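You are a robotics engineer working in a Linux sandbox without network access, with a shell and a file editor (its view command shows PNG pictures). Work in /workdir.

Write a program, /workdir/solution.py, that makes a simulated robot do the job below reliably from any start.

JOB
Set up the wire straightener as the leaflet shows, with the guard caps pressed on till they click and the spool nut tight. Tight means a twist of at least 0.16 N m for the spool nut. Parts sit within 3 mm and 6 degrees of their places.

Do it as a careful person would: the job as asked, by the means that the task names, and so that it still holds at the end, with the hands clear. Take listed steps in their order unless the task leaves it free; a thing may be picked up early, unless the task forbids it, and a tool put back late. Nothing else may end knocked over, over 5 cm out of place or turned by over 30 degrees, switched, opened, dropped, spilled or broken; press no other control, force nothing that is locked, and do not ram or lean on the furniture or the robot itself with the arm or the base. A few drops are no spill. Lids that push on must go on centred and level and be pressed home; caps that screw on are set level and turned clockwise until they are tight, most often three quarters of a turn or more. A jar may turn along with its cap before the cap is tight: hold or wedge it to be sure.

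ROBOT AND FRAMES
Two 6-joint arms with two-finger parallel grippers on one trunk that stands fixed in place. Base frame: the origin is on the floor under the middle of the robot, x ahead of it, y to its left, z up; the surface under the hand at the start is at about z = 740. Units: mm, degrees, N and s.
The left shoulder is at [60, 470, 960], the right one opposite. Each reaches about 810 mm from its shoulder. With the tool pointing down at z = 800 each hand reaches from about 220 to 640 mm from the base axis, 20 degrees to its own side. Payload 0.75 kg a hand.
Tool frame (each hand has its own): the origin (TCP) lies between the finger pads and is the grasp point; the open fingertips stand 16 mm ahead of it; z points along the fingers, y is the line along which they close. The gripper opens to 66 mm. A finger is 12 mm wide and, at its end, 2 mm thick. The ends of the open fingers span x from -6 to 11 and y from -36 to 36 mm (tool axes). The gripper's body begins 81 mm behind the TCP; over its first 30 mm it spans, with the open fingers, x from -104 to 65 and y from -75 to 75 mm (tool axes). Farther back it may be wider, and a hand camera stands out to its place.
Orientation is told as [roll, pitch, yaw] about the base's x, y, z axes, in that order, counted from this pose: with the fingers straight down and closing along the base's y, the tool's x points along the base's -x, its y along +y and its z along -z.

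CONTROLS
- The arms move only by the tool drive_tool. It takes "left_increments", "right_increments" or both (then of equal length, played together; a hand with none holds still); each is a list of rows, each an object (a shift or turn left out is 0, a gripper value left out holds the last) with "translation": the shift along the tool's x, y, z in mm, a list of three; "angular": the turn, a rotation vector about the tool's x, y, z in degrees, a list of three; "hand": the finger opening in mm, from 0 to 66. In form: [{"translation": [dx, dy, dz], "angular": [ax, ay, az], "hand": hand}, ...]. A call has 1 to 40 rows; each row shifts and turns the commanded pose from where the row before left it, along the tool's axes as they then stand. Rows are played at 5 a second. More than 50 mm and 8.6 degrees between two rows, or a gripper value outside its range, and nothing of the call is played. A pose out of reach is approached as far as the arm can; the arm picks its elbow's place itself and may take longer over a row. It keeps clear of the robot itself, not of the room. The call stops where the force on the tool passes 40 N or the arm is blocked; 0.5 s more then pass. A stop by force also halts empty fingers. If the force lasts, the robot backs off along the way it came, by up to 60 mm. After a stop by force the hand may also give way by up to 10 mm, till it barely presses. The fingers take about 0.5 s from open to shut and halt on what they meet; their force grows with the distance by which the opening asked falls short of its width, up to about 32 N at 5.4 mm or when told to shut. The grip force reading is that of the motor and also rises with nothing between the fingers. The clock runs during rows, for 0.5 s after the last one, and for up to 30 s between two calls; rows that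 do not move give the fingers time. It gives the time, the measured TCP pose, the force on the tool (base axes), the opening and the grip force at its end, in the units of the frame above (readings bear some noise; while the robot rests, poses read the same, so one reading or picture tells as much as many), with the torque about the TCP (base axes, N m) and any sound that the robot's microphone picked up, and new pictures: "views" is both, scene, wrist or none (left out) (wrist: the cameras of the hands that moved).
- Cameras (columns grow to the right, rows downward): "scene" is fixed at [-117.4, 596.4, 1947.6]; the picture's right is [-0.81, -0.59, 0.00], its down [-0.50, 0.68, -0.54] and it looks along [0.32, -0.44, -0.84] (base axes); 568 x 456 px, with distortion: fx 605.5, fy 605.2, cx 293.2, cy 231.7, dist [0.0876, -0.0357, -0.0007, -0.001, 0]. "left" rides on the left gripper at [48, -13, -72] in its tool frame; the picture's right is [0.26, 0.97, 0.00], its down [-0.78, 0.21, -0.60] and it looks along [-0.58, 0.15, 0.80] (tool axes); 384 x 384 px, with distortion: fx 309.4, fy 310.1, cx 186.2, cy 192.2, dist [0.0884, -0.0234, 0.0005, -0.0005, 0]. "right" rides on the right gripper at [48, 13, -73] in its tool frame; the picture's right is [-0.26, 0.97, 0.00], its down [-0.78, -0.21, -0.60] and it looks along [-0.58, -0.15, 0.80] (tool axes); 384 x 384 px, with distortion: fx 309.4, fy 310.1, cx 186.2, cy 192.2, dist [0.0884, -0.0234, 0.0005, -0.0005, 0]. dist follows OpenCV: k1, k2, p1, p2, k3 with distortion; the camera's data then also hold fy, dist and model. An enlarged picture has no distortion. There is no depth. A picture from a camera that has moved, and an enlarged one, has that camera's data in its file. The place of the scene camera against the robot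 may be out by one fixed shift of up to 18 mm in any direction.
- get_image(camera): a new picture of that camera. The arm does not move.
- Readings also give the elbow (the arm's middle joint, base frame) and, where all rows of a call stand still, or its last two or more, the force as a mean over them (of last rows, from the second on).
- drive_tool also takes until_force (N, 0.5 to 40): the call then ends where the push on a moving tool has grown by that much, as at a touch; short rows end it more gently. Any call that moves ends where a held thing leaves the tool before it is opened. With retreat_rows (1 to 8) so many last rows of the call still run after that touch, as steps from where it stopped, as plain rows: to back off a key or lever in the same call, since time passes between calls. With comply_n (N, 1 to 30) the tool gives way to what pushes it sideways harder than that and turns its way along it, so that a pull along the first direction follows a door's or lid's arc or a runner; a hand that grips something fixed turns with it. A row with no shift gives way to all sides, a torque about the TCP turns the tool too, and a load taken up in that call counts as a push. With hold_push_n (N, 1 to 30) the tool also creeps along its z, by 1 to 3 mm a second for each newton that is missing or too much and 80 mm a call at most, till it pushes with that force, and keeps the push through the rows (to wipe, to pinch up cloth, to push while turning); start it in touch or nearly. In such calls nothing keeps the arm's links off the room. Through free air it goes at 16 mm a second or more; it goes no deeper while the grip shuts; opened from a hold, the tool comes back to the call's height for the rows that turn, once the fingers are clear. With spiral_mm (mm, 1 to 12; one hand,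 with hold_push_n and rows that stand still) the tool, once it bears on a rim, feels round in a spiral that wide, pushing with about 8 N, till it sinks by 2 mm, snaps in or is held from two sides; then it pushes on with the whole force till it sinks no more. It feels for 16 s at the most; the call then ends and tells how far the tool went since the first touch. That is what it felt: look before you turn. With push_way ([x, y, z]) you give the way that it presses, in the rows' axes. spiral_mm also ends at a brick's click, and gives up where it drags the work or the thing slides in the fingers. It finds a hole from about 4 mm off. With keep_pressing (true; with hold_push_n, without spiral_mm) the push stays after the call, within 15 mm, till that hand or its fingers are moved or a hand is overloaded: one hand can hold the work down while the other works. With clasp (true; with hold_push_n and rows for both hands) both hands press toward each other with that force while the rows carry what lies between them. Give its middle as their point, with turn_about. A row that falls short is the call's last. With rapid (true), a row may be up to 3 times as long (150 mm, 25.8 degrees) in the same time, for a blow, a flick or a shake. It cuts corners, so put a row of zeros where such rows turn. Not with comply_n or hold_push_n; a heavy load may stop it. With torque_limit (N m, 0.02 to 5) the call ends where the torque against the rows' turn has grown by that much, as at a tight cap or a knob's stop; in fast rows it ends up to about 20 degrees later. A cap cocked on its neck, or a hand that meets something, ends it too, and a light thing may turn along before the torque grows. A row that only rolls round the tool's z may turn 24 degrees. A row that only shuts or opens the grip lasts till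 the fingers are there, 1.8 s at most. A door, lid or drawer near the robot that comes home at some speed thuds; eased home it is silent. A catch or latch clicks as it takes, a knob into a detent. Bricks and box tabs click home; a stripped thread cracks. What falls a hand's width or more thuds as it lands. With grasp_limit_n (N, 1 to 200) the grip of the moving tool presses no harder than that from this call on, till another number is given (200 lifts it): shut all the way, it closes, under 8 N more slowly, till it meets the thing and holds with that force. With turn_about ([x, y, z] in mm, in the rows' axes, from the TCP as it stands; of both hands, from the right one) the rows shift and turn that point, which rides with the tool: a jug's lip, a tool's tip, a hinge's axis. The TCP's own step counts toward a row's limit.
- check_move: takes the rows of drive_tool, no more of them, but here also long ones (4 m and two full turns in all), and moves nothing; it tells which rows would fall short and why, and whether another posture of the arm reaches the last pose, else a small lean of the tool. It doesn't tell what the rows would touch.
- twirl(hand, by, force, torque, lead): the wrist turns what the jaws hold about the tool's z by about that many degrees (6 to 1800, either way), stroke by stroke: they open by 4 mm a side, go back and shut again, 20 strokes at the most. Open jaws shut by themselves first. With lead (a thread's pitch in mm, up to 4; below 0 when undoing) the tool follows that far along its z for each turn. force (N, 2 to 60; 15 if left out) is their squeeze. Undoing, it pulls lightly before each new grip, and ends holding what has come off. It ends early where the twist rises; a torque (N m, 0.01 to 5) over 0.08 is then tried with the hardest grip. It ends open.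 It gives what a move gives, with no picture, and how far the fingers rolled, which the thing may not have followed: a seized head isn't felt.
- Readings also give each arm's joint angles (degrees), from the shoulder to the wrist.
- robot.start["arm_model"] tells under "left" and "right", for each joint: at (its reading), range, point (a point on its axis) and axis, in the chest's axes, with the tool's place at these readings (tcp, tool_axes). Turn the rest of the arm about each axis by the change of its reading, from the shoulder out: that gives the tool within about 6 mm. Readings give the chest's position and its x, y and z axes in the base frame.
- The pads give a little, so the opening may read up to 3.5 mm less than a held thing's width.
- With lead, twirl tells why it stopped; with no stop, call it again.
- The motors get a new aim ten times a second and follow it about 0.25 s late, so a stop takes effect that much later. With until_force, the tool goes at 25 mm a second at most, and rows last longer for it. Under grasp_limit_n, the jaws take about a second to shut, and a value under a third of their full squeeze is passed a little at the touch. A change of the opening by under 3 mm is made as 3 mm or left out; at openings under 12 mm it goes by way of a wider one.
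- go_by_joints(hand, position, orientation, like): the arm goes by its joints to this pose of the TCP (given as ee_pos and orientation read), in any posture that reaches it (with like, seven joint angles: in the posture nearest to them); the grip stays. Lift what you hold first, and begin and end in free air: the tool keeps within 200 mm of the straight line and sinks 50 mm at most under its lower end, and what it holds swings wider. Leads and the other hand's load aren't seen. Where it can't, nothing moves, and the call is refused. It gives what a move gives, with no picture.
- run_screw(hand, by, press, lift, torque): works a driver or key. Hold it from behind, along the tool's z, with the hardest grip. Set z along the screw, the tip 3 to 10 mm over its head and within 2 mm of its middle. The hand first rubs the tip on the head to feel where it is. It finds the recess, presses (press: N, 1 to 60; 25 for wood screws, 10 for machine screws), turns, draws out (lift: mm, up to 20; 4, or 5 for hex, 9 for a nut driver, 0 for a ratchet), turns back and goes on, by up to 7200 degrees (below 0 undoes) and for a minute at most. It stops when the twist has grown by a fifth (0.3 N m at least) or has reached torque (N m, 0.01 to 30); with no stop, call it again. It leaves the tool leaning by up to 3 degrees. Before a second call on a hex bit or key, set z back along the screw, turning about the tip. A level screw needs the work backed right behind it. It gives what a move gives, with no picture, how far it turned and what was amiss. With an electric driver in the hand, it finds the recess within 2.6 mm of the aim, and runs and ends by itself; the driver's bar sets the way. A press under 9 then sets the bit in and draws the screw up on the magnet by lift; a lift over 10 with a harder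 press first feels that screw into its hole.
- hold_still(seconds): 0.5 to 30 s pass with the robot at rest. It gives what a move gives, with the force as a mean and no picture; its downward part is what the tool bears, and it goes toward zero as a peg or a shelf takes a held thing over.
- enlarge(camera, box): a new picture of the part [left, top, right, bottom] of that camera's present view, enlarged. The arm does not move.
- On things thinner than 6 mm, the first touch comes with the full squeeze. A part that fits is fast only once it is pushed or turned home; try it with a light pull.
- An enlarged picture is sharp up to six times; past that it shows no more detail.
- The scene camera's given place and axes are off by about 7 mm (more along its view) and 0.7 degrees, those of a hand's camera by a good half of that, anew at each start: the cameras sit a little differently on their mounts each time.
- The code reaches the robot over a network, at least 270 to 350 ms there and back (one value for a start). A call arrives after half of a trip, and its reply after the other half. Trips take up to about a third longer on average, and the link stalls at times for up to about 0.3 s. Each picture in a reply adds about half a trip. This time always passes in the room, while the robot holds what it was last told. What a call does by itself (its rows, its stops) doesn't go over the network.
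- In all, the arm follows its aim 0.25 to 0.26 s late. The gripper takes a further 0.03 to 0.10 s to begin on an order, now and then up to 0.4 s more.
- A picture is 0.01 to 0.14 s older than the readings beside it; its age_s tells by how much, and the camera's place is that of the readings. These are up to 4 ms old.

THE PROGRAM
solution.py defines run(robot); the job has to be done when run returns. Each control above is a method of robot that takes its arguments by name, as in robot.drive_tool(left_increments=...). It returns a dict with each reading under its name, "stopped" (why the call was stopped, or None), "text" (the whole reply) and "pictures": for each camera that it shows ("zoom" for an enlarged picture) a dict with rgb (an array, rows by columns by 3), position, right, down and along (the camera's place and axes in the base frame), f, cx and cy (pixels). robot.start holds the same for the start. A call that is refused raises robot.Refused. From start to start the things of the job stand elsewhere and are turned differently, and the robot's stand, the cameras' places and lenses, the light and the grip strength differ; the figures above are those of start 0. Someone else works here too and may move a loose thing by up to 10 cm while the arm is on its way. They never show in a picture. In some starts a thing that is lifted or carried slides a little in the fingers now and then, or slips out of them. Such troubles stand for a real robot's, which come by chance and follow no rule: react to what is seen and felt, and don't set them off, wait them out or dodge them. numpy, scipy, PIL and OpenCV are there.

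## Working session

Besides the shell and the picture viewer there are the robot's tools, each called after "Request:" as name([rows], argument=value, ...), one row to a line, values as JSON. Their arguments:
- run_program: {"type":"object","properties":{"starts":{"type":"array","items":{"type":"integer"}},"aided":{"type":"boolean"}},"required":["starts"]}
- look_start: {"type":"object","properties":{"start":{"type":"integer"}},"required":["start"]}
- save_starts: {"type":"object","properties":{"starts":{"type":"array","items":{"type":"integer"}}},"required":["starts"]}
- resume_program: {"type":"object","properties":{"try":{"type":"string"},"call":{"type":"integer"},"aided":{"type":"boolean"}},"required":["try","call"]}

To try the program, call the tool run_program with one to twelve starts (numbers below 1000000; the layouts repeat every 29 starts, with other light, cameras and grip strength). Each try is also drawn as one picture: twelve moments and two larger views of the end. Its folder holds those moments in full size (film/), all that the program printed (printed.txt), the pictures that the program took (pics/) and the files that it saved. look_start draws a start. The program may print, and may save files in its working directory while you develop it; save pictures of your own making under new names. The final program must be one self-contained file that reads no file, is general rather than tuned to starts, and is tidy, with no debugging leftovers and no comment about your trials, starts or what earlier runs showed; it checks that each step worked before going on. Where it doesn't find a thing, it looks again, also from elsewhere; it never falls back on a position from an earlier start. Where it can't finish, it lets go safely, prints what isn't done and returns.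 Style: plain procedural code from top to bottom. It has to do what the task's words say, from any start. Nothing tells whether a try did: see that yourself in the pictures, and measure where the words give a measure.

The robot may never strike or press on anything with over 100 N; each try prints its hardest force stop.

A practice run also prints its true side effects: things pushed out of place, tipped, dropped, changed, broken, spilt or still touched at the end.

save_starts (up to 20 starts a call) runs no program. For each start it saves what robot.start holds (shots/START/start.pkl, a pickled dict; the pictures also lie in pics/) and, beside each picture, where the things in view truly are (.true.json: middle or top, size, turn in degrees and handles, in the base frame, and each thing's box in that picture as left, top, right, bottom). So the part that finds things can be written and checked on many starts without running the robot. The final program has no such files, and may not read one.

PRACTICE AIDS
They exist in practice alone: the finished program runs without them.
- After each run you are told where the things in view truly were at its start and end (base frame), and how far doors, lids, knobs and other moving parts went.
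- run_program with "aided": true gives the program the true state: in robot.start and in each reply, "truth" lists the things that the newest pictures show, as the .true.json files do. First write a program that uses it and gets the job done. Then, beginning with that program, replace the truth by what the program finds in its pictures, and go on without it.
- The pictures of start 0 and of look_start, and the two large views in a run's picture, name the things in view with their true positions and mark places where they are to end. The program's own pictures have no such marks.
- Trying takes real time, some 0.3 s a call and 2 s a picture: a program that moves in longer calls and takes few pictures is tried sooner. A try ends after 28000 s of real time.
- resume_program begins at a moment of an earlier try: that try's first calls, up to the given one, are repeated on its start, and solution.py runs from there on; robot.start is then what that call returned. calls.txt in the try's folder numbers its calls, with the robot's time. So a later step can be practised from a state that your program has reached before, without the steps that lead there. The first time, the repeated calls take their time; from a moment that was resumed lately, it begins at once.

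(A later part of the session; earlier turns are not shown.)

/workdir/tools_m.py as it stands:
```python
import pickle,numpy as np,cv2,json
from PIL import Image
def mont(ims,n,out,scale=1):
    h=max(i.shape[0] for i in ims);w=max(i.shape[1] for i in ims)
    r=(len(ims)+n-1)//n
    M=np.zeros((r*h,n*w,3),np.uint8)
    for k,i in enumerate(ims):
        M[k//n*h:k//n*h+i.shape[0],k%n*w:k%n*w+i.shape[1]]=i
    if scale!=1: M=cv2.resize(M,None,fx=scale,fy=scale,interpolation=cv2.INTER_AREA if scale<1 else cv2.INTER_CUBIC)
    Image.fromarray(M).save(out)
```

View /workdir/tmp/m0.png

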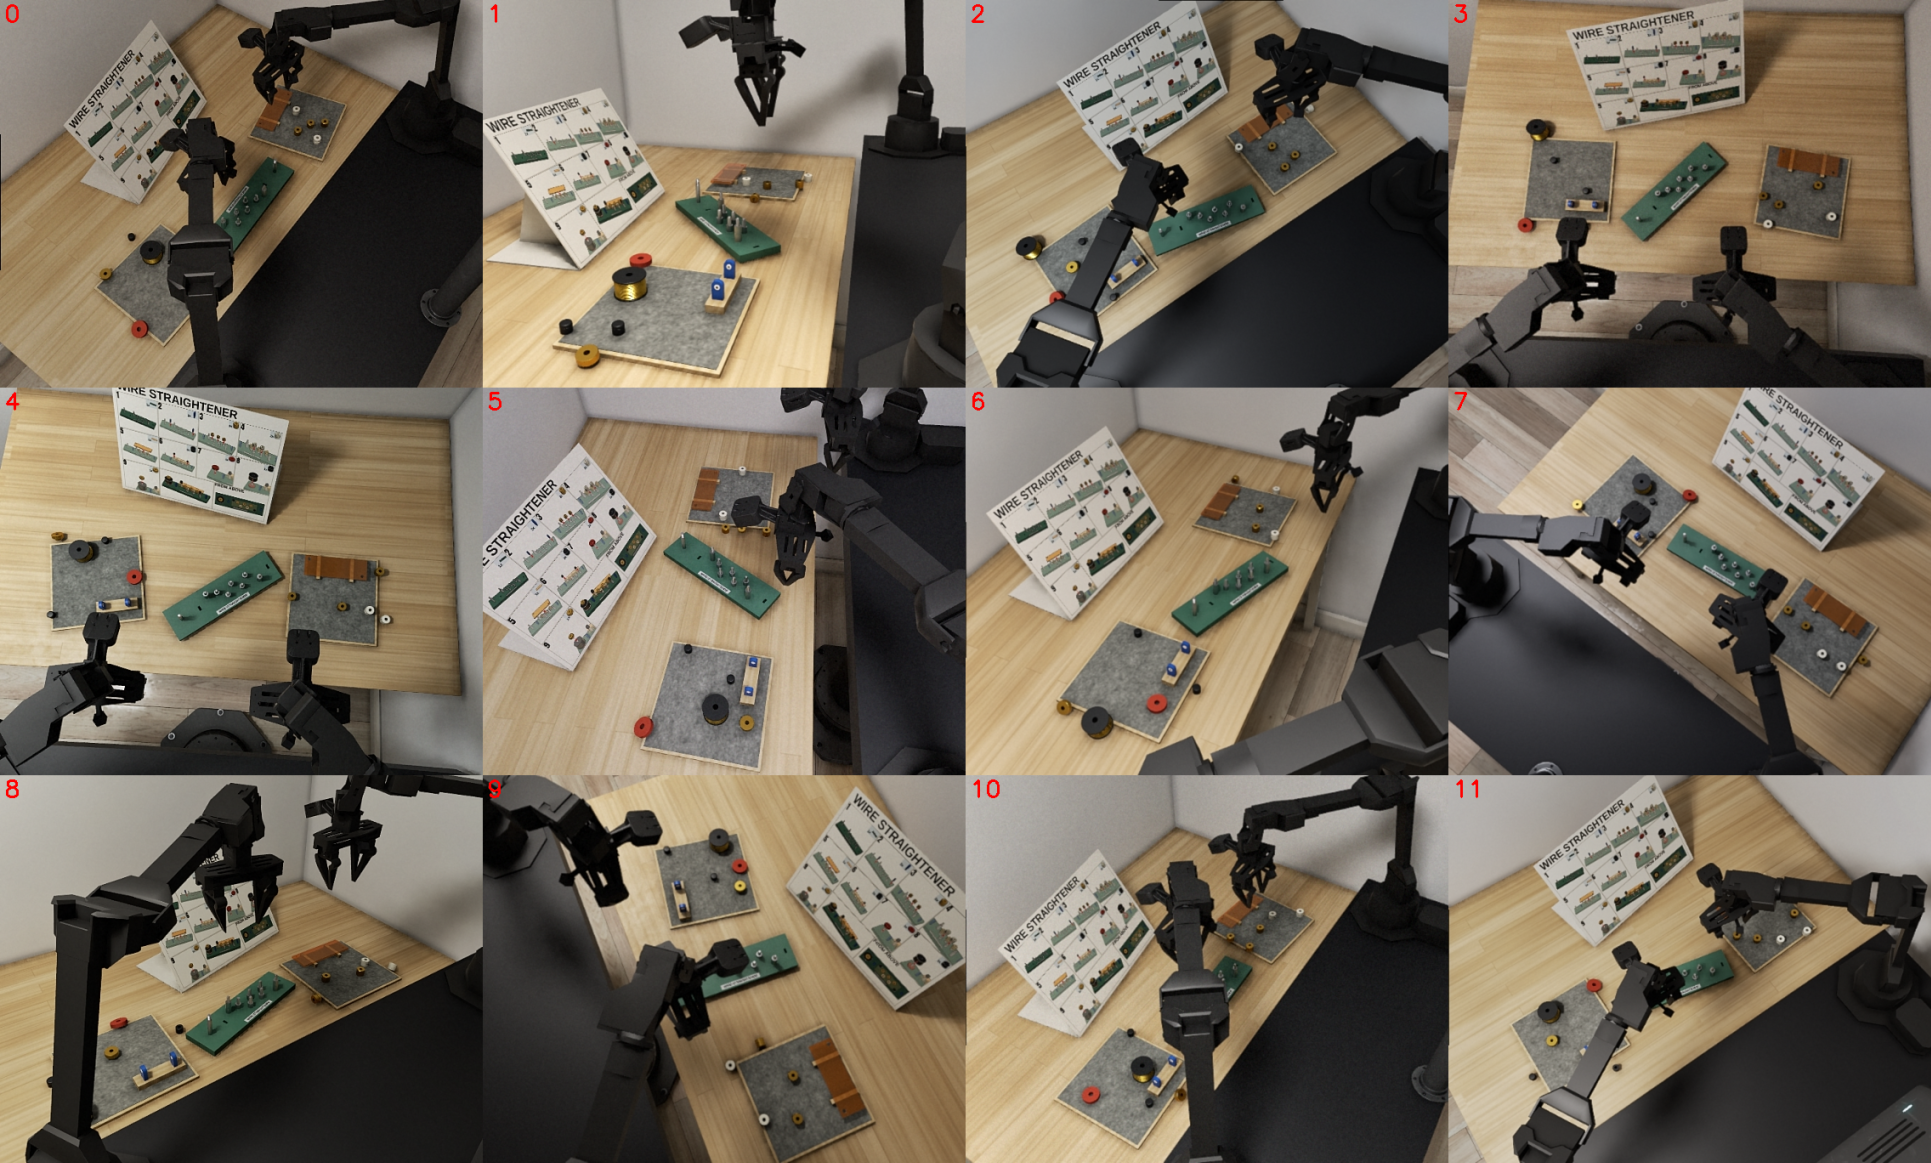

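```bash
cd /workdir; cat > solution.py <<'E'
from PIL import Image
import numpy as np
def run(robot):
    boxes=[[125,0,355,160],[135,30,215,90],[185,20,265,80],[235,15,315,75],[275,5,355,65],
           [150,60,230,120],[200,55,280,115],[245,45,325,105],[275,45,355,105],[160,100,240,160],[215,90,295,150],[270,85,350,145],[195,160,335,290],[350,160,480,290],[70,130,210,280]]
    for i,b in enumerate(boxes):
        r=robot.enlarge(camera='scene',box=b)
        p=r['pictures']['zoom']
        if i==0: print(r['text'],{k:v for k,v in p.items() if k!='rgb'})
        print(p['rgb'].shape)
        Image.fromarray(p['rgb']).save(f'z{i}.png')
E
python3 -c "
import json
for s in range(30):
    t=json.load(open(f'shots/{s}/pics/000_scene.true.json'))['things']
    print('==',s)
    print('; '.join(f\"{x['name'].split()[0][:2]}{x['name'].split()[1][:5]} {int(x['centre'][0])},{int(x['centre'][1])},{int(x['centre'][2])}\"+(f\" y{int(x['yaw'])}\" if x['size'][0]!=x['size'][1] or 'board' in x['name'] else '')+(f\" T{x['tilt']}\" if x['tilt'] else '') for x in t))
"
```

```text
== 0
stbase 332,-13,779 y93; brring 337,426,752 T24; wispool 445,263,766; brrolle 367,-300,758; nyrolle 303,-308,758; brrolle 351,-347,758; nyrolle 416,-367,758; brrolle 319,-375,758; roguard 472,-329,764 y-77; wiguide 305,282,773 y-92; wiguide 303,217,773 y-92; spnut 499,374,757; gucap 528,255,748; gucap 278,188,757; spboard 381,299,751 y-92; roboard 394,-347,750 y-77
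== 1
stbase 453,-59,779 y134; brring 548,141,754; wispool 519,238,766; brrolle 406,-310,758; nyrolle 314,-421,749; brrolle 421,-231,750 T90; nyrolle 466,-327,758; brrolle 327,-341,758; roguard 525,-370,764 y-90; wiguide 370,240,773 y-90; wiguide 370,175,773 y-90; spnut 502,393,749 T8; gucap 561,351,757; gucap 488,336,757; roboard 445,-370,750 y-90; spboard 445,260,751 y-90
== 2
stbase 325,-7,779 y-102; brring 360,424,753 T27; wispool 516,422,763 T13; brrolle 339,-331,758; nyrolle 451,-210,758; brrolle 400,-293,758; nyrolle 442,-470,750 T90; brrolle 326,-283,758; roguard 476,-326,764 y-89; wiguide 317,277,773 y-85; wiguide 322,212,773 y-85; spnut 409,354,757; gucap 457,302,757; gucap 282,303,757; spboard 390,303,751 y-85; roboard 396,-327,750 y-89
== 3
stbase 575,15,779 y-44; brring 460,416,750 T16; wispool 731,408,763 T14; brrolle 568,-234,758; nyrolle 490,-249,758; brrolle 546,-278,758; nyrolle 519,-421,758; brrolle 605,-385,758; roguard 670,-358,764 y-98; wiguide 520,290,773 y-90; wiguide 520,225,773 y-90; spnut 463,263,749 T8; gucap 562,259,757; gucap 646,357,757; spboard 595,310,751 y-90; roboard 591,-347,750 y-98
== 4
stbase 562,-17,779 y-53; brring 593,223,754; wispool 649,368,766; brrolle 569,-201,758; nyrolle 545,-407,758; brrolle 550,-335,758; nyrolle 525,-452,749; brrolle 654,-434,758; roguard 656,-315,764 y-91; wiguide 506,288,773 y-79; wiguide 518,224,773 y-79; spnut 690,442,751 T47; gucap 688,313,757; gucap 476,419,757; spboard 576,322,751 y-79
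== 5
stbase 490,-28,779 y148; brring 587,375,753 T24; wispool 447,326,766; brrolle 497,-184,749; nyrolle 477,-421,758; brrolle 452,-187,753 T27; nyrolle 510,-225,758; brrolle 382,-187,749; roguard 575,-320,764 y-90; wiguide 384,284,773 y-93; wiguide 380,219,773 y-93; spnut 381,344,757; gucap 531,196,757; gucap 425,255,757; spboard 460,301,751 y-93
== 6
stbase 504,0,779 y-112; brring 518,360,754; wispool 600,447,762 T13; brrolle 538,-247,758; nyrolle 550,-453,749; brrolle 560,-337,758; nyrolle 479,-239,758; brrolle 689,-460,750 T90; roguard 675,-320,764 y-90; wiguide 520,290,773 y-90; wiguide 520,225,773 y-90; spnut 685,438,752 T54; gucap 647,216,757; gucap 462,293,748; roboard 595,-320,750 y-90
== 7
stbase 501,3,779 y-85; brring 612,206,752 T24; wispool 552,334,766; brrolle 500,-219,758; nyrolle 456,-359,758; brrolle 493,-282,758; nyrolle 459,-417,758; brrolle 510,-454,749; roguard 575,-320,764 y-90; wiguide 419,303,773 y-94; wiguide 414,238,773 y-94; spnut 390,444,757; gucap 448,218,757; gucap 530,279,757; roboard 495,-320,750 y-90
== 8
stbase 398,-4,779 y-73; brring 520,271,752 T23; brrolle 333,-182,750 T90; nyrolle 375,-399,758; brrolle 379,-255,758; nyrolle 322,-452,753 T31; brrolle 349,-354,758; roguard 475,-320,764 y-90; wiguide 320,290,773 y-90; wiguide 320,225,773 y-90; spnut 428,320,757; gucap 425,162,748 T180; gucap 428,445,748; roboard 395,-320,750 y-90; spboard 395,310,751 y-90
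== 9
stbase 458,-40,779 y-3; brring 591,218,754; wispool 567,305,766; brrolle 449,-231,750 T90; nyrolle 386,-390,758; brrolle 486,-330,758; nyrolle 363,-253,749; brrolle 455,-417,758; roguard 575,-370,764 y-90; wiguide 416,217,773 y-100; wiguide 405,153,773 y-100; spnut 567,161,757; gucap 515,215,757; gucap 429,339,757; spboard 494,224,751 y-100; roboard 495,-370,750 y-90
== 10
stbase 361,8,779 y-88; brring 437,392,754; wispool 373,280,766; brrolle 369,-217,758; nyrolle 313,-432,758; brrolle 382,-302,758; nyrolle 380,-376,758; brrolle 438,-222,758; roguard 475,-342,764 y-96; wiguide 319,294,773 y-87; wiguide 322,229,773 y-87; spnut 266,282,752 T52; gucap 310,337,757; gucap 470,208,757; roboard 395,-334,750 y-96; spboard 393,318,751 y-87
== 11
stbase 402,-59,779 y-102; brring 528,135,752 T23; wispool 524,274,766; brrolle 378,-328,758; nyrolle 314,-461,758; brrolle 420,-286,758; nyrolle 337,-382,758; brrolle 381,-468,758; roguard 504,-372,764 y-87; wiguide 370,240,773 y-90; wiguide 370,175,773 y-90; spnut 451,306,757; gucap 400,394,748; gucap 293,205,748 T180; roboard 424,-376,750 y-87; spboard 445,260,751 y-90
== 12
stbase 403,-43,779 y69; brring 454,394,751 T17; wispool 537,309,766; brrolle 454,-236,749; nyrolle 349,-455,758; brrolle 411,-393,758; nyrolle 330,-310,758; brrolle 374,-519,750 T90; roguard 522,-372,764 y-87; wiguide 343,246,773 y-92; wiguide 340,181,773 y-92; spnut 392,347,757; gucap 379,197,757; gucap 361,282,757; spboard 419,263,751 y-92; roboard 442,-376,750 y-87
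== 13
stbase 495,7,779 y-87; brring 481,387,754; wispool 587,385,766; brrolle 458,-318,758; nyrolle 402,-233,758; brrolle 481,-195,749; nyrolle 469,-390,758; brrolle 629,-185,749; roguard 556,-353,764 y-96; wiguide 427,296,773 y-91; wiguide 426,231,773 y-91; spnut 361,417,748; gucap 466,286,757; gucap 396,302,757; roboard 477,-344,750 y-96; spboard 503,314,751 y-91
== 14
stbase 422,-7,779 y-109; brring 464,203,754; wispool 594,373,766; brrolle 454,-208,758; nyrolle 451,-406,758; brrolle 494,-301,758; nyrolle 400,-455,749; brrolle 400,-219,758; roguard 575,-320,764 y-90; wiguide 420,290,773 y-90; wiguide 420,225,773 y-90; spnut 468,444,748; gucap 500,258,757; gucap 495,355,757; spboard 495,310,751 y-90; roboard 495,-320,750 y-90
== 15
stbase 404,-53,779 y-99; brring 491,384,754; wispool 438,243,766; brrolle 422,-272,758; nyrolle 349,-383,758; brrolle 454,-329,758; nyrolle 302,-257,750 T90; brrolle 370,-298,758; roguard 527,-372,764 y-90; wiguide 376,240,773 y-79; wiguide 389,176,773 y-79; spnut 543,179,757; gucap 367,140,757; gucap 549,277,757; roboard 447,-373,750 y-90; spboard 445,275,751 y-79
== 16
stbase 466,-47,779 y-83; brring 372,377,752 T22; wispool 547,375,766; brrolle 500,-360,758; nyrolle 472,-502,753 T30; brrolle 442,-374,758; nyrolle 362,-344,749; brrolle 444,-435,758; roguard 575,-370,764 y-90; wiguide 430,253,773 y-87; wiguide 433,189,773 y-87; spnut 402,301,757; gucap 370,128,748; gucap 532,163,757; spboard 504,277,751 y-87; roboard 495,-370,750 y-90
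== 17
stbase 550,-26,779 y11; brring 709,429,752 T22; wispool 580,259,766; brrolle 534,-213,758; nyrolle 674,-201,758; brrolle 597,-176,750 T90; nyrolle 460,-439,749; brrolle 503,-402,758; roguard 675,-320,764 y-90; wiguide 515,289,773 y-87; wiguide 519,225,773 y-87; spnut 492,178,751 T47; gucap 477,459,748 T180; gucap 601,464,748 T180; roboard 595,-320,750 y-90; spboard 589,313,751 y-87
== 18
stbase 411,-105,779 y-150; brring 434,353,754; wispool 518,328,766; brrolle 420,-309,758; nyrolle 409,-408,758; brrolle 448,-355,758; nyrolle 460,-447,758; brrolle 366,-381,758; roguard 527,-373,764 y-90; wiguide 377,265,773 y-105; wiguide 360,203,773 y-105; spnut 480,123,751 T47; gucap 324,229,757; gucap 410,229,757; roboard 447,-373,750 y-90; spboard 455,265,751 y-105
== 19
stbase 463,-83,779 y-13; brring 543,174,754; wispool 561,384,766; brrolle 427,-275,758; nyrolle 352,-413,750 T90; brrolle 504,-381,758; nyrolle 454,-457,758; brrolle 394,-363,758; roguard 575,-370,764 y-90; wiguide 390,257,773 y-90; wiguide 390,192,773 y-90; spnut 582,257,757; gucap 492,395,757; gucap 363,286,757; roboard 495,-370,750 y-90; spboard 465,277,751 y-90
== 20
stbase 486,-12,779 y-78; brring 489,431,754 T28; wispool 367,420,763 T14; brrolle 427,-225,758; nyrolle 399,-452,749; brrolle 493,-208,758; nyrolle 364,-297,753 T31; brrolle 379,-212,758; roguard 575,-320,764 y-90; wiguide 417,294,773 y-94; wiguide 412,229,773 y-94; spnut 513,270,757; gucap 597,386,757; roboard 495,-320,750 y-90; spboard 493,309,751 y-94
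== 21
stbase 364,-1,779 y-85; brring 378,229,754; wispool 490,362,766; brrolle 368,-243,758; nyrolle 309,-225,758; brrolle 370,-323,758; nyrolle 411,-296,758; brrolle 284,-412,758; roguard 469,-335,764 y-97; wiguide 320,290,773 y-90; wiguide 320,225,773 y-90; spnut 293,446,748; gucap 510,199,757; gucap 526,244,748; spboard 395,310,751 y-90; roboard 389,-326,750 y-97
== 22
stbase 365,1,779 y-82; brring 366,405,754; wispool 457,429,766; brrolle 397,-273,758; nyrolle 306,-323,758; brrolle 400,-346,758; nyrolle 314,-431,758; brrolle 280,-389,758; roguard 475,-320,764 y-90; wiguide 323,285,773 y-84; wiguide 330,221,773 y-84; spnut 293,339,757; gucap 303,454,748 T180; gucap 290,384,757; roboard 395,-320,750 y-90; spboard 395,313,751 y-84
== 23
stbase 492,-56,779 y-42; brring 506,290,754; wispool 616,242,763 T13; brrolle 432,-237,749; nyrolle 361,-369,749; brrolle 482,-300,758; nyrolle 523,-229,750 T90; brrolle 482,-510,750 T90; roguard 575,-370,764 y-90; wiguide 404,246,773 y-98; wiguide 395,182,773 y-98; spnut 377,399,751 T47; gucap 501,134,757; gucap 445,257,757; spboard 481,256,751 y-98; roboard 495,-370,750 y-90
== 24
stbase 388,11,779 y-73; brring 518,255,754; wispool 444,439,766; brrolle 335,-286,758; nyrolle 373,-454,758; brrolle 382,-182,749; nyrolle 328,-191,750 T90; brrolle 521,-236,750 T90; roguard 459,-364,764 y-103; wiguide 327,299,773 y-87; wiguide 330,234,773 y-87; gucap 451,313,757; gucap 406,315,757; spboard 401,323,751 y-87; roboard 381,-346,750 y-103; stleafl 719,24,873 y-75
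== 25
stbase 477,35,779 y-169; brring 444,442,751 T17; wispool 599,365,766; brrolle 459,-292,758; nyrolle 485,-394,758; brrolle 468,-191,749; nyrolle 349,-352,750 T90; brrolle 570,-220,758; roguard 568,-331,764 y-89; wiguide 420,290,773 y-90; wiguide 420,225,773 y-90; spnut 493,294,757; gucap 403,181,749 T88; gucap 580,177,748; roboard 488,-332,750 y-89; spboard 495,310,751 y-90
== 26
stbase 364,-7,779 y94; brring 513,444,750 T16; wispool 439,354,766; brrolle 385,-180,750 T90; nyrolle 303,-386,750 T90; brrolle 454,-237,758; nyrolle 458,-458,750 T90; brrolle 383,-438,758; roguard 525,-320,764 y-90; wiguide 370,290,773 y-90; wiguide 370,225,773 y-90; spnut 542,240,757; gucap 403,234,757; gucap 315,251,748; spboard 445,310,751 y-90; roboard 445,-320,750 y-90
== 27
stbase 477,20,779 y-164; brring 378,367,754; wispool 584,402,766; brrolle 482,-284,758; nyrolle 597,-186,749; brrolle 475,-320,758; nyrolle 468,-453,749; brrolle 425,-385,758; roguard 575,-320,764 y-90; wiguide 420,290,773 y-90; wiguide 420,225,773 y-90; spnut 583,280,757; gucap 503,461,748 T180; gucap 542,181,748; roboard 495,-320,750 y-90; spboard 495,310,751 y-90
== 28
stbase 437,-64,779 y-94; brring 507,134,753 T26; wispool 464,349,766; brrolle 438,-267,758; nyrolle 348,-327,758; brrolle 405,-378,758; nyrolle 344,-369,758; brrolle 313,-266,749; roguard 525,-370,764 y-90; wiguide 370,232,773 y-88; wiguide 372,167,773 y-88; spnut 349,368,757; gucap 357,298,757; gucap 548,253,757; spboard 444,255,751 y-88; roboard 445,-370,750 y-90
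== 29
stbase 332,-13,779 y93; brring 337,426,752 T24; wispool 445,263,766; brrolle 367,-300,758; nyrolle 303,-308,758; brrolle 351,-347,758; nyrolle 416,-367,758; brrolle 319,-375,758; roguard 472,-329,764 y-77; wiguide 305,282,773 y-92; wiguide 303,217,773 y-92; spnut 499,374,757; gucap 528,255,748; gucap 278,188,757; spboard 381,299,751 y-92; roboard 394,-347,750 y-77
```

Request:
run_program(starts=[3])

```text
start 3: the program ran to its end; ended at 10 s after 15 calls; force stops 0; side effects: none; picture: runs/004_start3/film.png
truly, at the start (base frame, mm): straightener base middle [575.0, 15.0, 779.0], turned -44.0 degrees; brake ring middle [460.0, 416.0, 750.0], turned -162.0 degrees; wire spool middle [731.0, 408.0, 763.0], turned 14.0 degrees; brass roller middle [568.0, -234.0, 758.0], turned -42.0 degrees; nylon roller middle [490.0, -249.0, 758.0], turned -102.0 degrees; brass roller middle [546.0, -278.0, 758.0], turned -125.0 degrees; nylon roller middle [519.0, -421.0, 758.0], turned -171.0 degrees; brass roller middle [605.0, -385.0, 758.0], turned 43.0 degrees; roller guard middle [670.0, -358.0, 764.0], turned -98.0 degrees; wire guide middle [520.0, 290.0, 773.0], turned -90.0 degrees; wire guide middle [520.0, 225.0, 773.0], turned -90.0 degrees; spool nut middle [463.0, 263.0, 749.0], turned -1.0 degrees; guard cap middle [562.0, 259.0, 757.0], turned 19.0 degrees; guard cap middle [646.0, 357.0, 757.0], turned 80.0 degrees; spool board middle [595.0, 310.0, 751.0], turned -90.0 degrees; roller board middle [591.0, -347.0, 750.0], turned -98.0 degrees
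truly, at the end (base frame, mm): straightener base middle [575.0, 15.0, 779.0], turned -44.0 degrees; brake ring middle [460.0, 416.0, 750.0], turned -162.0 degrees; wire spool middle [731.0, 408.0, 763.0], turned 14.0 degrees; brass roller middle [568.0, -234.0, 758.0], turned -42.0 degrees; nylon roller middle [490.0, -249.0, 758.0], turned -102.0 degrees; brass roller middle [546.0, -278.0, 758.0], turned -125.0 degrees; nylon roller middle [519.0, -421.0, 758.0], turned -171.0 degrees; brass roller middle [605.0, -385.0, 758.0], turned 43.0 degrees; roller guard middle [670.0, -358.0, 764.0], turned -98.0 degrees; wire guide middle [520.0, 290.0, 773.0], turned -90.0 degrees; wire guide middle [520.0, 225.0, 773.0], turned -90.0 degrees; spool nut middle [463.0, 263.0, 749.0], turned -1.0 degrees; guard cap middle [562.0, 259.0, 757.0], turned 19.0 degrees; guard cap middle [646.0, 357.0, 757.0], turned 80.0 degrees; spool board middle [595.0, 310.0, 751.0], turned -90.0 degrees; roller board middle [591.0, -347.0, 750.0], turned -98.0 degrees
2.49 times; it has an f, cx and cy of its own {'position': array([ 347.6,  -73.8, 1873.1]), 'right': array([ 0.0438, -0.999 ,  0.    ]), 'down': array([-0.9826, -0.0431, -0.1808]), 'along': array([ 0.1806,  0.0079, -0.9835]), 'f': 1196.2, 'cx': 414.1, 'cy': 571.5, 'age_s': 0.031}
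(453, 568, 3)
(453, 568, 3)
(453, 568, 3)
(453, 568, 3)
(453, 568, 3)
(453, 568, 3)
(453, 568, 3)
(453, 568, 3)
(453, 568, 3)
(453, 568, 3)
(453, 568, 3)
(453, 568, 3)
(453, 568, 3)
(453, 568, 3)
(453, 568, 3)
```

```bash
cd /workdir; ls -R runs/004_start3 | head -70; cat runs/004_start3/calls.txt | head -5; python3 -c "
from tools_m import *
L=lambda i:np.array(Image.open(f'runs/004_start3/z{i}.png'))
mont([L(i) for i in range(0,6)],3,'tmp/a.png')
mont([L(i) for i in range(6,12)],3,'tmp/b.png')
mont([L(i) for i in range(12,15)],3,'tmp/c.png')
"
```

```text
runs/004_start3:
calls.txt
film
film.png
pics
printed.txt
solution.py
z0.png
z1.png
z10.png
z11.png
z12.png
z13.png
z14.png
z2.png
z3.png
z4.png
z5.png
z6.png
z7.png
z8.png
z9.png

runs/004_start3/film:
00_0s.png
01_0s.png
02_0s.png
03_5s.png
04_5s.png
05_5s.png
06_5s.png
07_5s.png
08_5s.png
09_10s.png
10_10s.png
11_10s.png

runs/004_start3/pics:
000_left.json
000_left.png
000_right.json
000_right.png
000_scene.json
000_scene.png
001_zoom.json
001_zoom.png
002_zoom.json
002_zoom.png
003_zoom.json
003_zoom.png
004_zoom.json
004_zoom.png
005_zoom.json
005_zoom.png
006_zoom.json
006_zoom.png
007_zoom.json
007_zoom.png
008_zoom.json
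008_zoom.png
010_zoom.json
010_zoom.png
011_zoom.json
011_zoom.png
012_zoom.json
012_zoom.png
013_zoom.json
013_zoom.png
014_zoom.json
014_zoom.png
1 0.2 s enlarge
2 0.9 s enlarge
3 1.6 s enlarge
4 2.3 s enlarge
5 3.0 s enlarge
```

View /workdir/tmp/a.png

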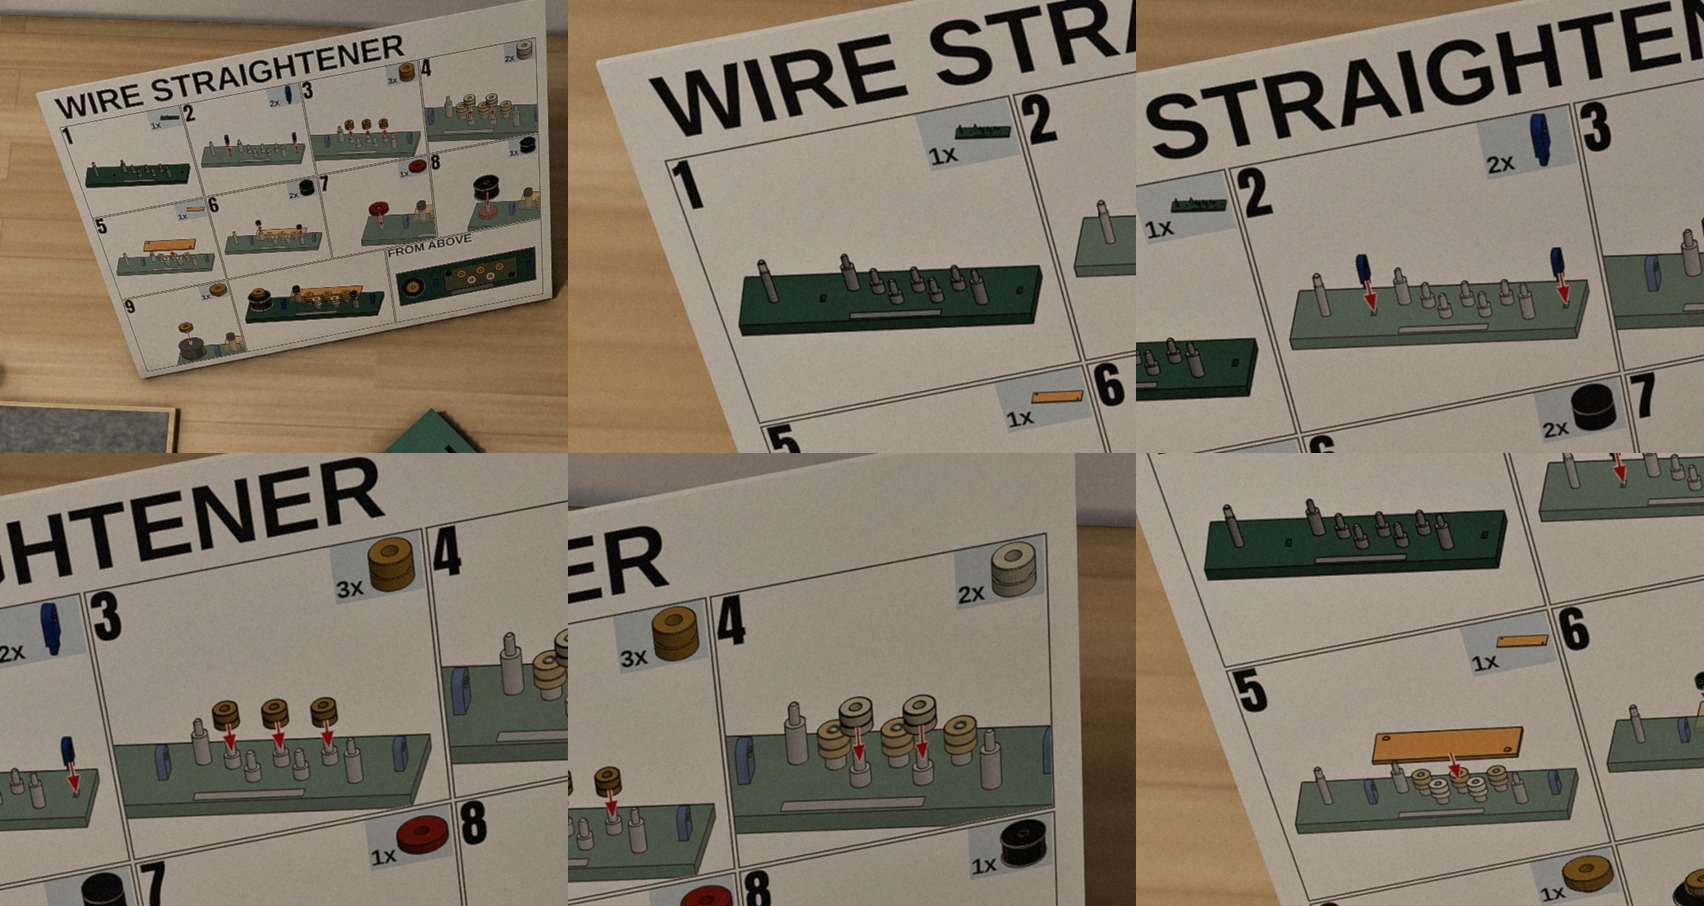

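View /workdir/tmp/b.png

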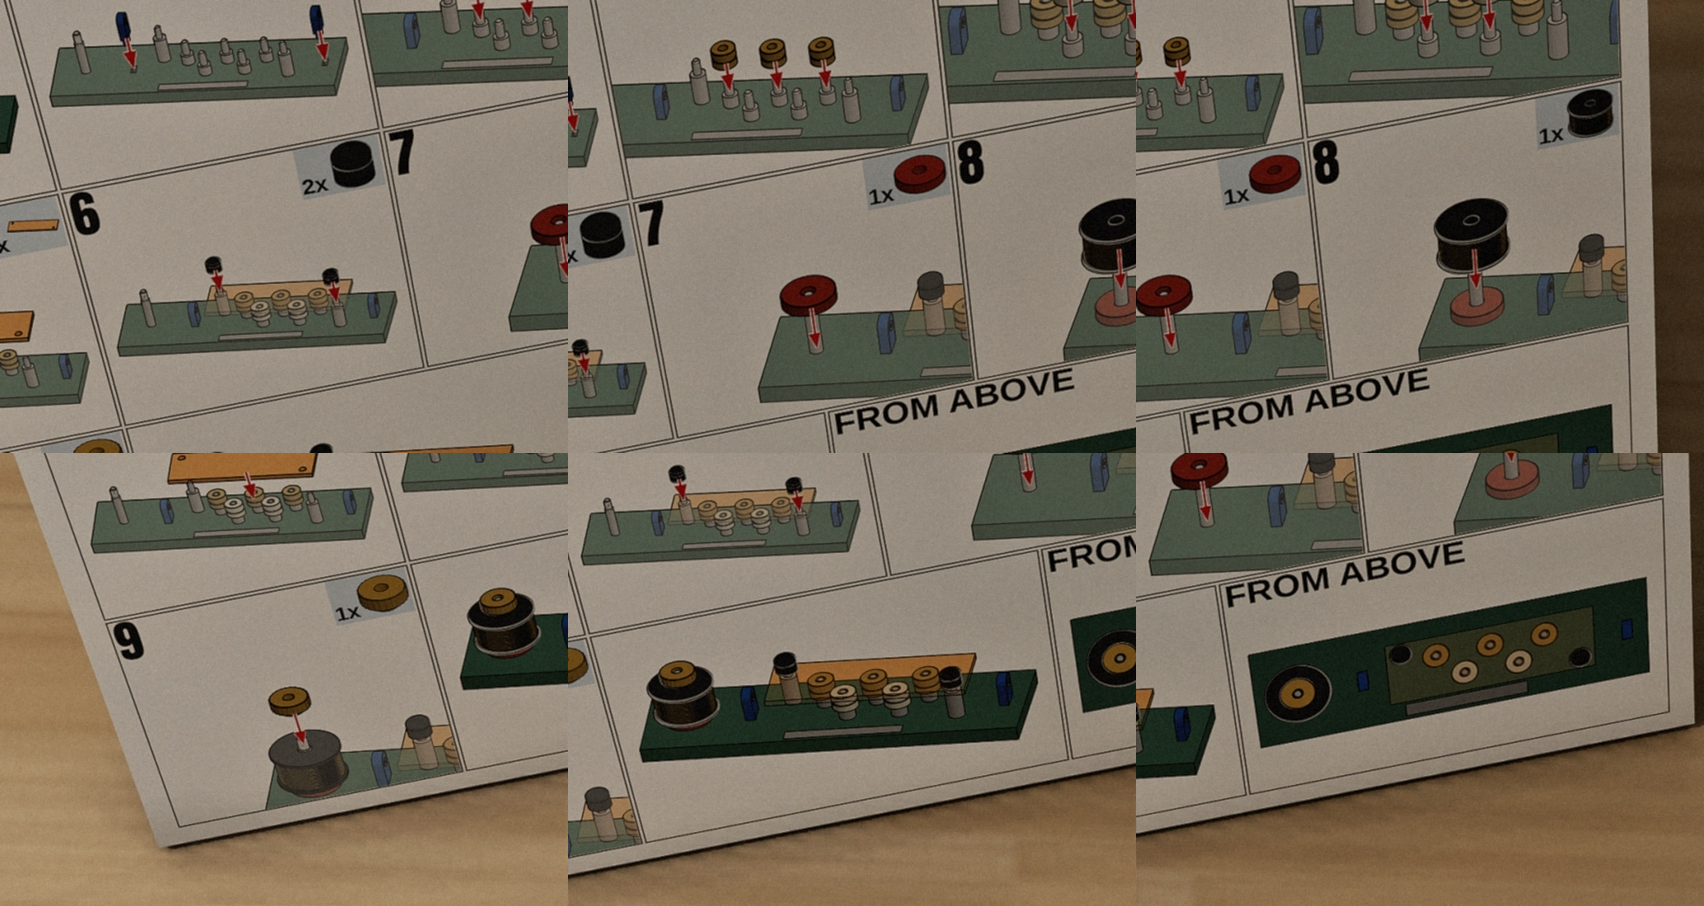

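View /workdir/tmp/c.png

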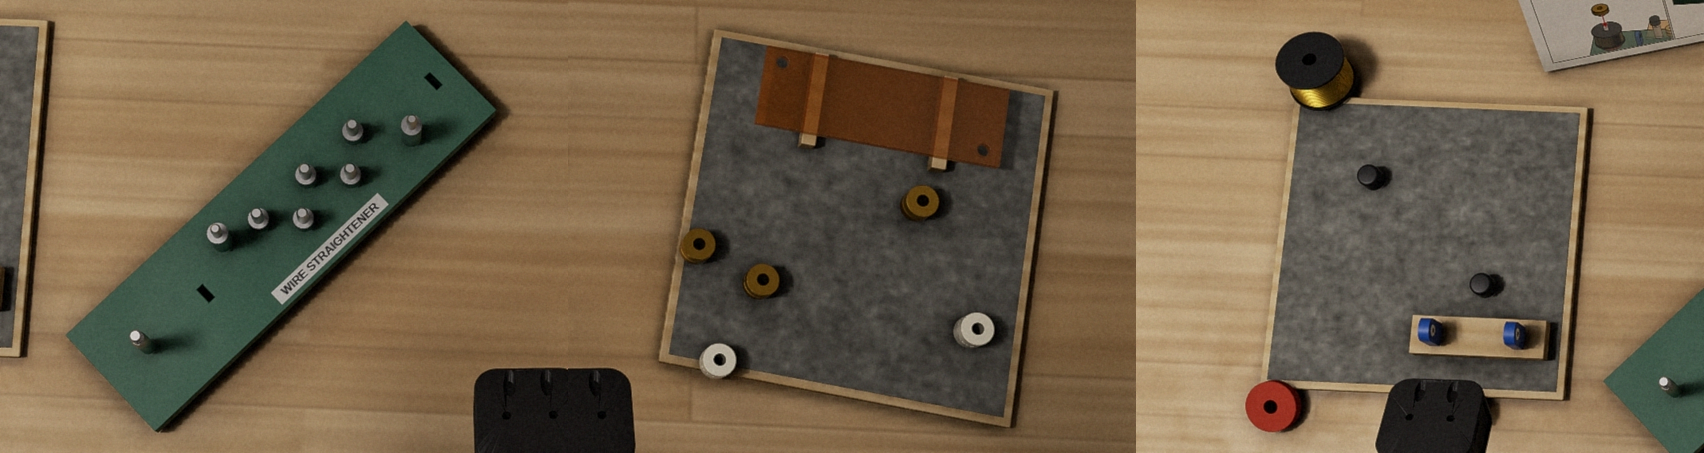

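```bash
cd /workdir; df -h . | tail -1; mkdir -p dev; cat > dev/x0.py <<'E'
import numpy as np, pickle, time, cv2
from scipy.spatial.transform import Rotation as Rot
R0=np.diag([-1.,1,-1])
LOG=[]
def ori(o): return Rot.from_euler('xyz',o,degrees=True).as_matrix()@R0
class Lg:
    def __init__(s,r):
        s.r=r; s.start=r.start; s.Refused=r.Refused; s.last=dict(r.start); LOG.append(('start',{},r.start))
    def __getattr__(s,n):
        def f(**k):
            o=getattr(s.r,n)(**k); LOG.append((n,k,o)); s.last.update(o); return o
        return f
CMD={}
def pose(rb,h): return np.array(rb.last[h+'_ee_pos']),ori(rb.last[h+'_orientation'])
def rows(p0,Ra,p1,Rb,step=30,ang=7,n=None,hand=None):
    rv=Rot.from_matrix(Ra.T@Rb).as_rotvec()
    n=n or max(1,int(np.ceil(max(np.linalg.norm(p1-p0)/step,np.degrees(np.linalg.norm(rv))/ang))))
    out=[];R=Ra
    for i in range(n):
        r={'translation':list(map(float,R.T@(p1-p0)/n)),'angular':list(map(float,np.degrees(rv)/n))}
        if hand is not None: r['hand']=hand
        out.append(r); R=R@Rot.from_rotvec(rv/n).as_matrix()
    return out
def go(rb,h,p,R,step=30,hand=None,**k):
    p=np.array(p,float)
    if h not in CMD: CMD[h]=pose(rb,h)
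    o=rb.drive_tool(**{h+'_increments':rows(*CMD[h],p,R,step,hand=hand)},**k)
    CMD[h]=(p,R)
    q,Q=pose(rb,h)
    print(len(LOG)-1,h,'cmd',np.round(p,1),'err',np.round(q-p,1),'rot',np.round(np.degrees(Rot.from_matrix(Q@R.T).as_rotvec()),1),'F',o[h+'_wrist_force'],'w',o[h+'_gripper_width'],o[h+'_finger_force'],o['stopped'],'t',o['clock'])
    return o
def tool(yaw,tilt=0):
    return Rot.from_euler('ZY',[yaw,-tilt],degrees=True).as_matrix()@R0
def run(robot):
    rb=Lg(robot); t=time.time()
    try: main(rb)
    finally:
        pickle.dump(LOG,open('log.pkl','wb')); print('real',time.time()-t)
E
cat dev/x0.py > solution.py; cat >> solution.py <<'E'
def main(rb):
    go(rb,'right',[300,-400,1000],tool(0))
    o=go(rb,'left',[364,60,930],tool(0),views='wrist'); print(o['text'])
    t=time.time(); o=rb.enlarge(camera='left',box=[0,0,384,384]); print(o['text'],o['pictures']['zoom']['rgb'].shape,time.time()-t)
    t=time.time(); o=rb.enlarge(camera='left',box=[0,0,192,192]); print(o['text'],o['pictures']['zoom']['rgb'].shape,time.time()-t)
    t=time.time(); o=rb.get_image(camera='left'); print(o['text'],time.time()-t)
    for p,y,tl in [([364,0,960],0,-20),([364,0,870],0,0),([364,-40,850],0,0),([364,120,860],0,0),([364,0,850],-60,0),([364,0,850],-60,25),([364,0,850],-120,0),([364,0,850],60,0)]:
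        go(rb,'left',p,tool(y,tl))
        rb.enlarge(camera='left',box=[0,0,384,384])
        rb.enlarge(camera='left',box=[96,30,288,222])
    go(rb,'left',[364,0,850],tool(0))
    p=np.array([364,0,850.])
    for ax in range(3):
        for d in [1,1,1,1,1,1,-1,-1,-1,-1,-1,-1,-1,-1]:
            p=p.copy();p[ax]+=d
            go(rb,'left',p,tool(0))
    for w in (40,22,8,0):
        go(rb,'left',p,tool(0),hand=w)
        rb.enlarge(camera='left',box=[0,0,384,384])
    print(rb.hold_still(seconds=2)['text'])
    print(rb.check_move(left_increments=[{'translation':[-400,0,0]}])['text'])
E
```

```text
/dev/vda        252G  1.5G   80G   2% /
```

Request:
run_program(starts=[21], aided=true)

```text
start 21: the program ran to its end; ended at 89 s after 82 calls; force stops 0; side effects: none; picture: runs/005_start21/film.png
truly, at the start (base frame, mm): straightener base middle [364.0, -1.0, 779.0], turned -85.0 degrees; brake ring middle [378.0, 229.0, 754.0], turned -116.0 degrees; wire spool middle [490.0, 362.0, 766.0], turned 21.0 degrees; brass roller middle [368.0, -243.0, 758.0], turned -180.0 degrees; nylon roller middle [309.0, -225.0, 758.0], turned 65.0 degrees; brass roller middle [370.0, -323.0, 758.0], turned -97.0 degrees; nylon roller middle [411.0, -296.0, 758.0], turned -10.0 degrees; brass roller middle [284.0, -412.0, 758.0], turned -43.0 degrees; roller guard middle [469.0, -335.0, 764.0], turned -97.0 degrees; wire guide middle [320.0, 290.0, 773.0], turned -90.0 degrees; wire guide middle [320.0, 225.0, 773.0], turned -90.0 degrees; spool nut middle [293.0, 446.0, 748.0], turned -11.0 degrees; guard cap middle [510.0, 199.0, 757.0], turned 44.0 degrees; guard cap middle [526.0, 244.0, 748.0], turned -28.0 degrees; spool board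 middle [395.0, 310.0, 751.0], turned -90.0 degrees; roller board middle [389.0, -326.0, 750.0], turned -97.0 degrees
truly, at the end (base frame, mm): straightener base middle [364.0, -1.0, 779.0], turned -85.0 degrees; brake ring middle [378.0, 229.0, 754.0], turned -116.0 degrees; wire spool middle [490.0, 362.0, 766.0], turned 21.0 degrees; brass roller middle [368.0, -243.0, 758.0], turned -180.0 degrees; nylon roller middle [309.0, -225.0, 758.0], turned 65.0 degrees; brass roller middle [370.0, -323.0, 758.0], turned -97.0 degrees; nylon roller middle [411.0, -296.0, 758.0], turned -10.0 degrees; brass roller middle [284.0, -412.0, 758.0], turned -43.0 degrees; roller guard middle [469.0, -335.0, 764.0], turned -97.0 degrees; wire guide middle [320.0, 290.0, 773.0], turned -90.0 degrees; wire guide middle [320.0, 225.0, 773.0], turned -90.0 degrees; spool nut middle [293.0, 446.0, 748.0], turned -11.0 degrees; guard cap middle [510.0, 199.0, 757.0], turned 44.0 degrees; guard cap middle [526.0, 244.0, 748.0], turned -28.0 degrees; roller board middle [389.0, -326.0, 750.0], turned -97.0 degrees; straightener leaflet middle [678.0, -13.0, 873.0], turned -97.0 degrees
9.6] rot [ 0.3 -5.3  0.1] F [-1.0, 3.6, -1.3] w 66.0 0.1 None t 69.5
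64 left cmd [362.  -2. 856.] err [ 12.1  18.4 -10.5] rot [ 0.4 -5.2  0.1] F [-1.3, 3.1, -1.6] w 66.0 0.1 None t 70.5
65 left cmd [362.  -2. 855.] err [11.7 18.  -9.5] rot [ 0.4 -5.2  0.1] F [1.4, -1.4, -0.3] w 66.0 0.0 None t 71.5
66 left cmd [362.  -2. 854.] err [11.6 18.  -8.5] rot [ 0.4 -5.2  0.1] F [-1.2, 2.7, -0.8] w 66.0 0.1 None t 72.5
67 left cmd [362.  -2. 853.] err [11.6 17.9 -7.4] rot [ 0.4 -5.2  0.1] F [-7.4, 11.4, 0.5] w 66.0 0.2 None t 73.6
68 left cmd [362.  -2. 852.] err [11.7 17.7 -6.3] rot [ 0.4 -5.2  0.1] F [0.1, 1.3, 1.4] w 66.0 0.0 None t 74.6
69 left cmd [362.  -2. 851.] err [11.8 17.4 -5.3] rot [ 0.3 -5.3  0.1] F [-0.4, 0.9, 2.3] w 66.0 0.0 None t 75.6
70 left cmd [362.  -2. 850.] err [11.9 17.2 -4.4] rot [ 0.2 -5.3  0.1] F [-2.9, 4.6, 3.1] w 66.0 0.1 None t 76.7
71 left cmd [362.  -2. 849.] err [12.1 17.2 -3.8] rot [ 0.2 -5.3  0.1] F [-6.6, 9.7, 3.2] w 66.0 0.0 None t 77.7
72 left cmd [362.  -2. 848.] err [12.4 16.2 -2.6] rot [ 0.  -5.4  0.1] F [-0.1, 0.2, 3.2] w 66.0 0.0 None t 78.7
73 left cmd [362.  -2. 848.] err [12.9 15.7 -3. ] rot [-0.2 -5.5  0.1] F [3.5, -4.7, 3.3] w 40.0 0.0 None t 79.9
75 left cmd [362.  -2. 848.] err [12.9 15.5 -3.4] rot [-0.2 -5.6 -0. ] F [3.7, -5.3, 3.9] w 22.0 0.0 None t 81.6
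77 left cmd [362.  -2. 848.] err [12.4 16.4 -4. ] rot [ 0.  -5.4  0. ] F [-8.8, 13.7, 0.7] w 7.9 0.2 None t 83.1
79 left cmd [362.  -2. 848.] err [12.4 16.4 -4.1] rot [ 0.  -5.4  0. ] F [-3.3, 4.8, 2.6] w 0.0 25.9 None t 84.8
clock: 88.1
left_ee_pos: [374.3, 14.3, 843.6]
left_orientation: [0.1, -5.4, 0.0]
left_wrist_force: [-2.7, 4.1, 1.4]
left_mean force: [-2.77, 4.43, 1.64]
left_ft_torque: [0.0, -0.02, -0.03]
left_gripper_width: 0.0
left_finger_force: 25.2
left_joint angles: [57.1, 45.5, 0.0, 61.0, -4.8, 70.7, 58.5]
left_elbow: [199.0, 254.8, 1127.9]
right_ee_pos: [299.2, -398.8, 997.5]
right_orientation: [0.8, 0.0, -0.2]
right_wrist_force: [0.2, 0.0, 0.0]
right_mean force: [0.33, 0.19, -0.07]
right_ft_torque: [0.0, 0.02, -0.03]
right_gripper_width: 66.0
right_finger_force: 0.0
right_joint angles: [16.0, -19.5, 0.0, 122.1, 0.8, 77.2, 16.0]
right_elbow: [18.0, -482.0, 1262.9]
chest position: [-0.0, 0.2, 960.1]
chest axes: [[1.0, 0.0, 0.0], [0.0, 1.0, 0.0], [0.0, 0.0, 1.0]]
left hand would fall short: row 1 (row 1: joint 2 at its end (1 is at the shoulder); short by 307.0 mm and 0.0 degrees; no clear posture reaches the last pose from here)
real 85.32077813148499
```

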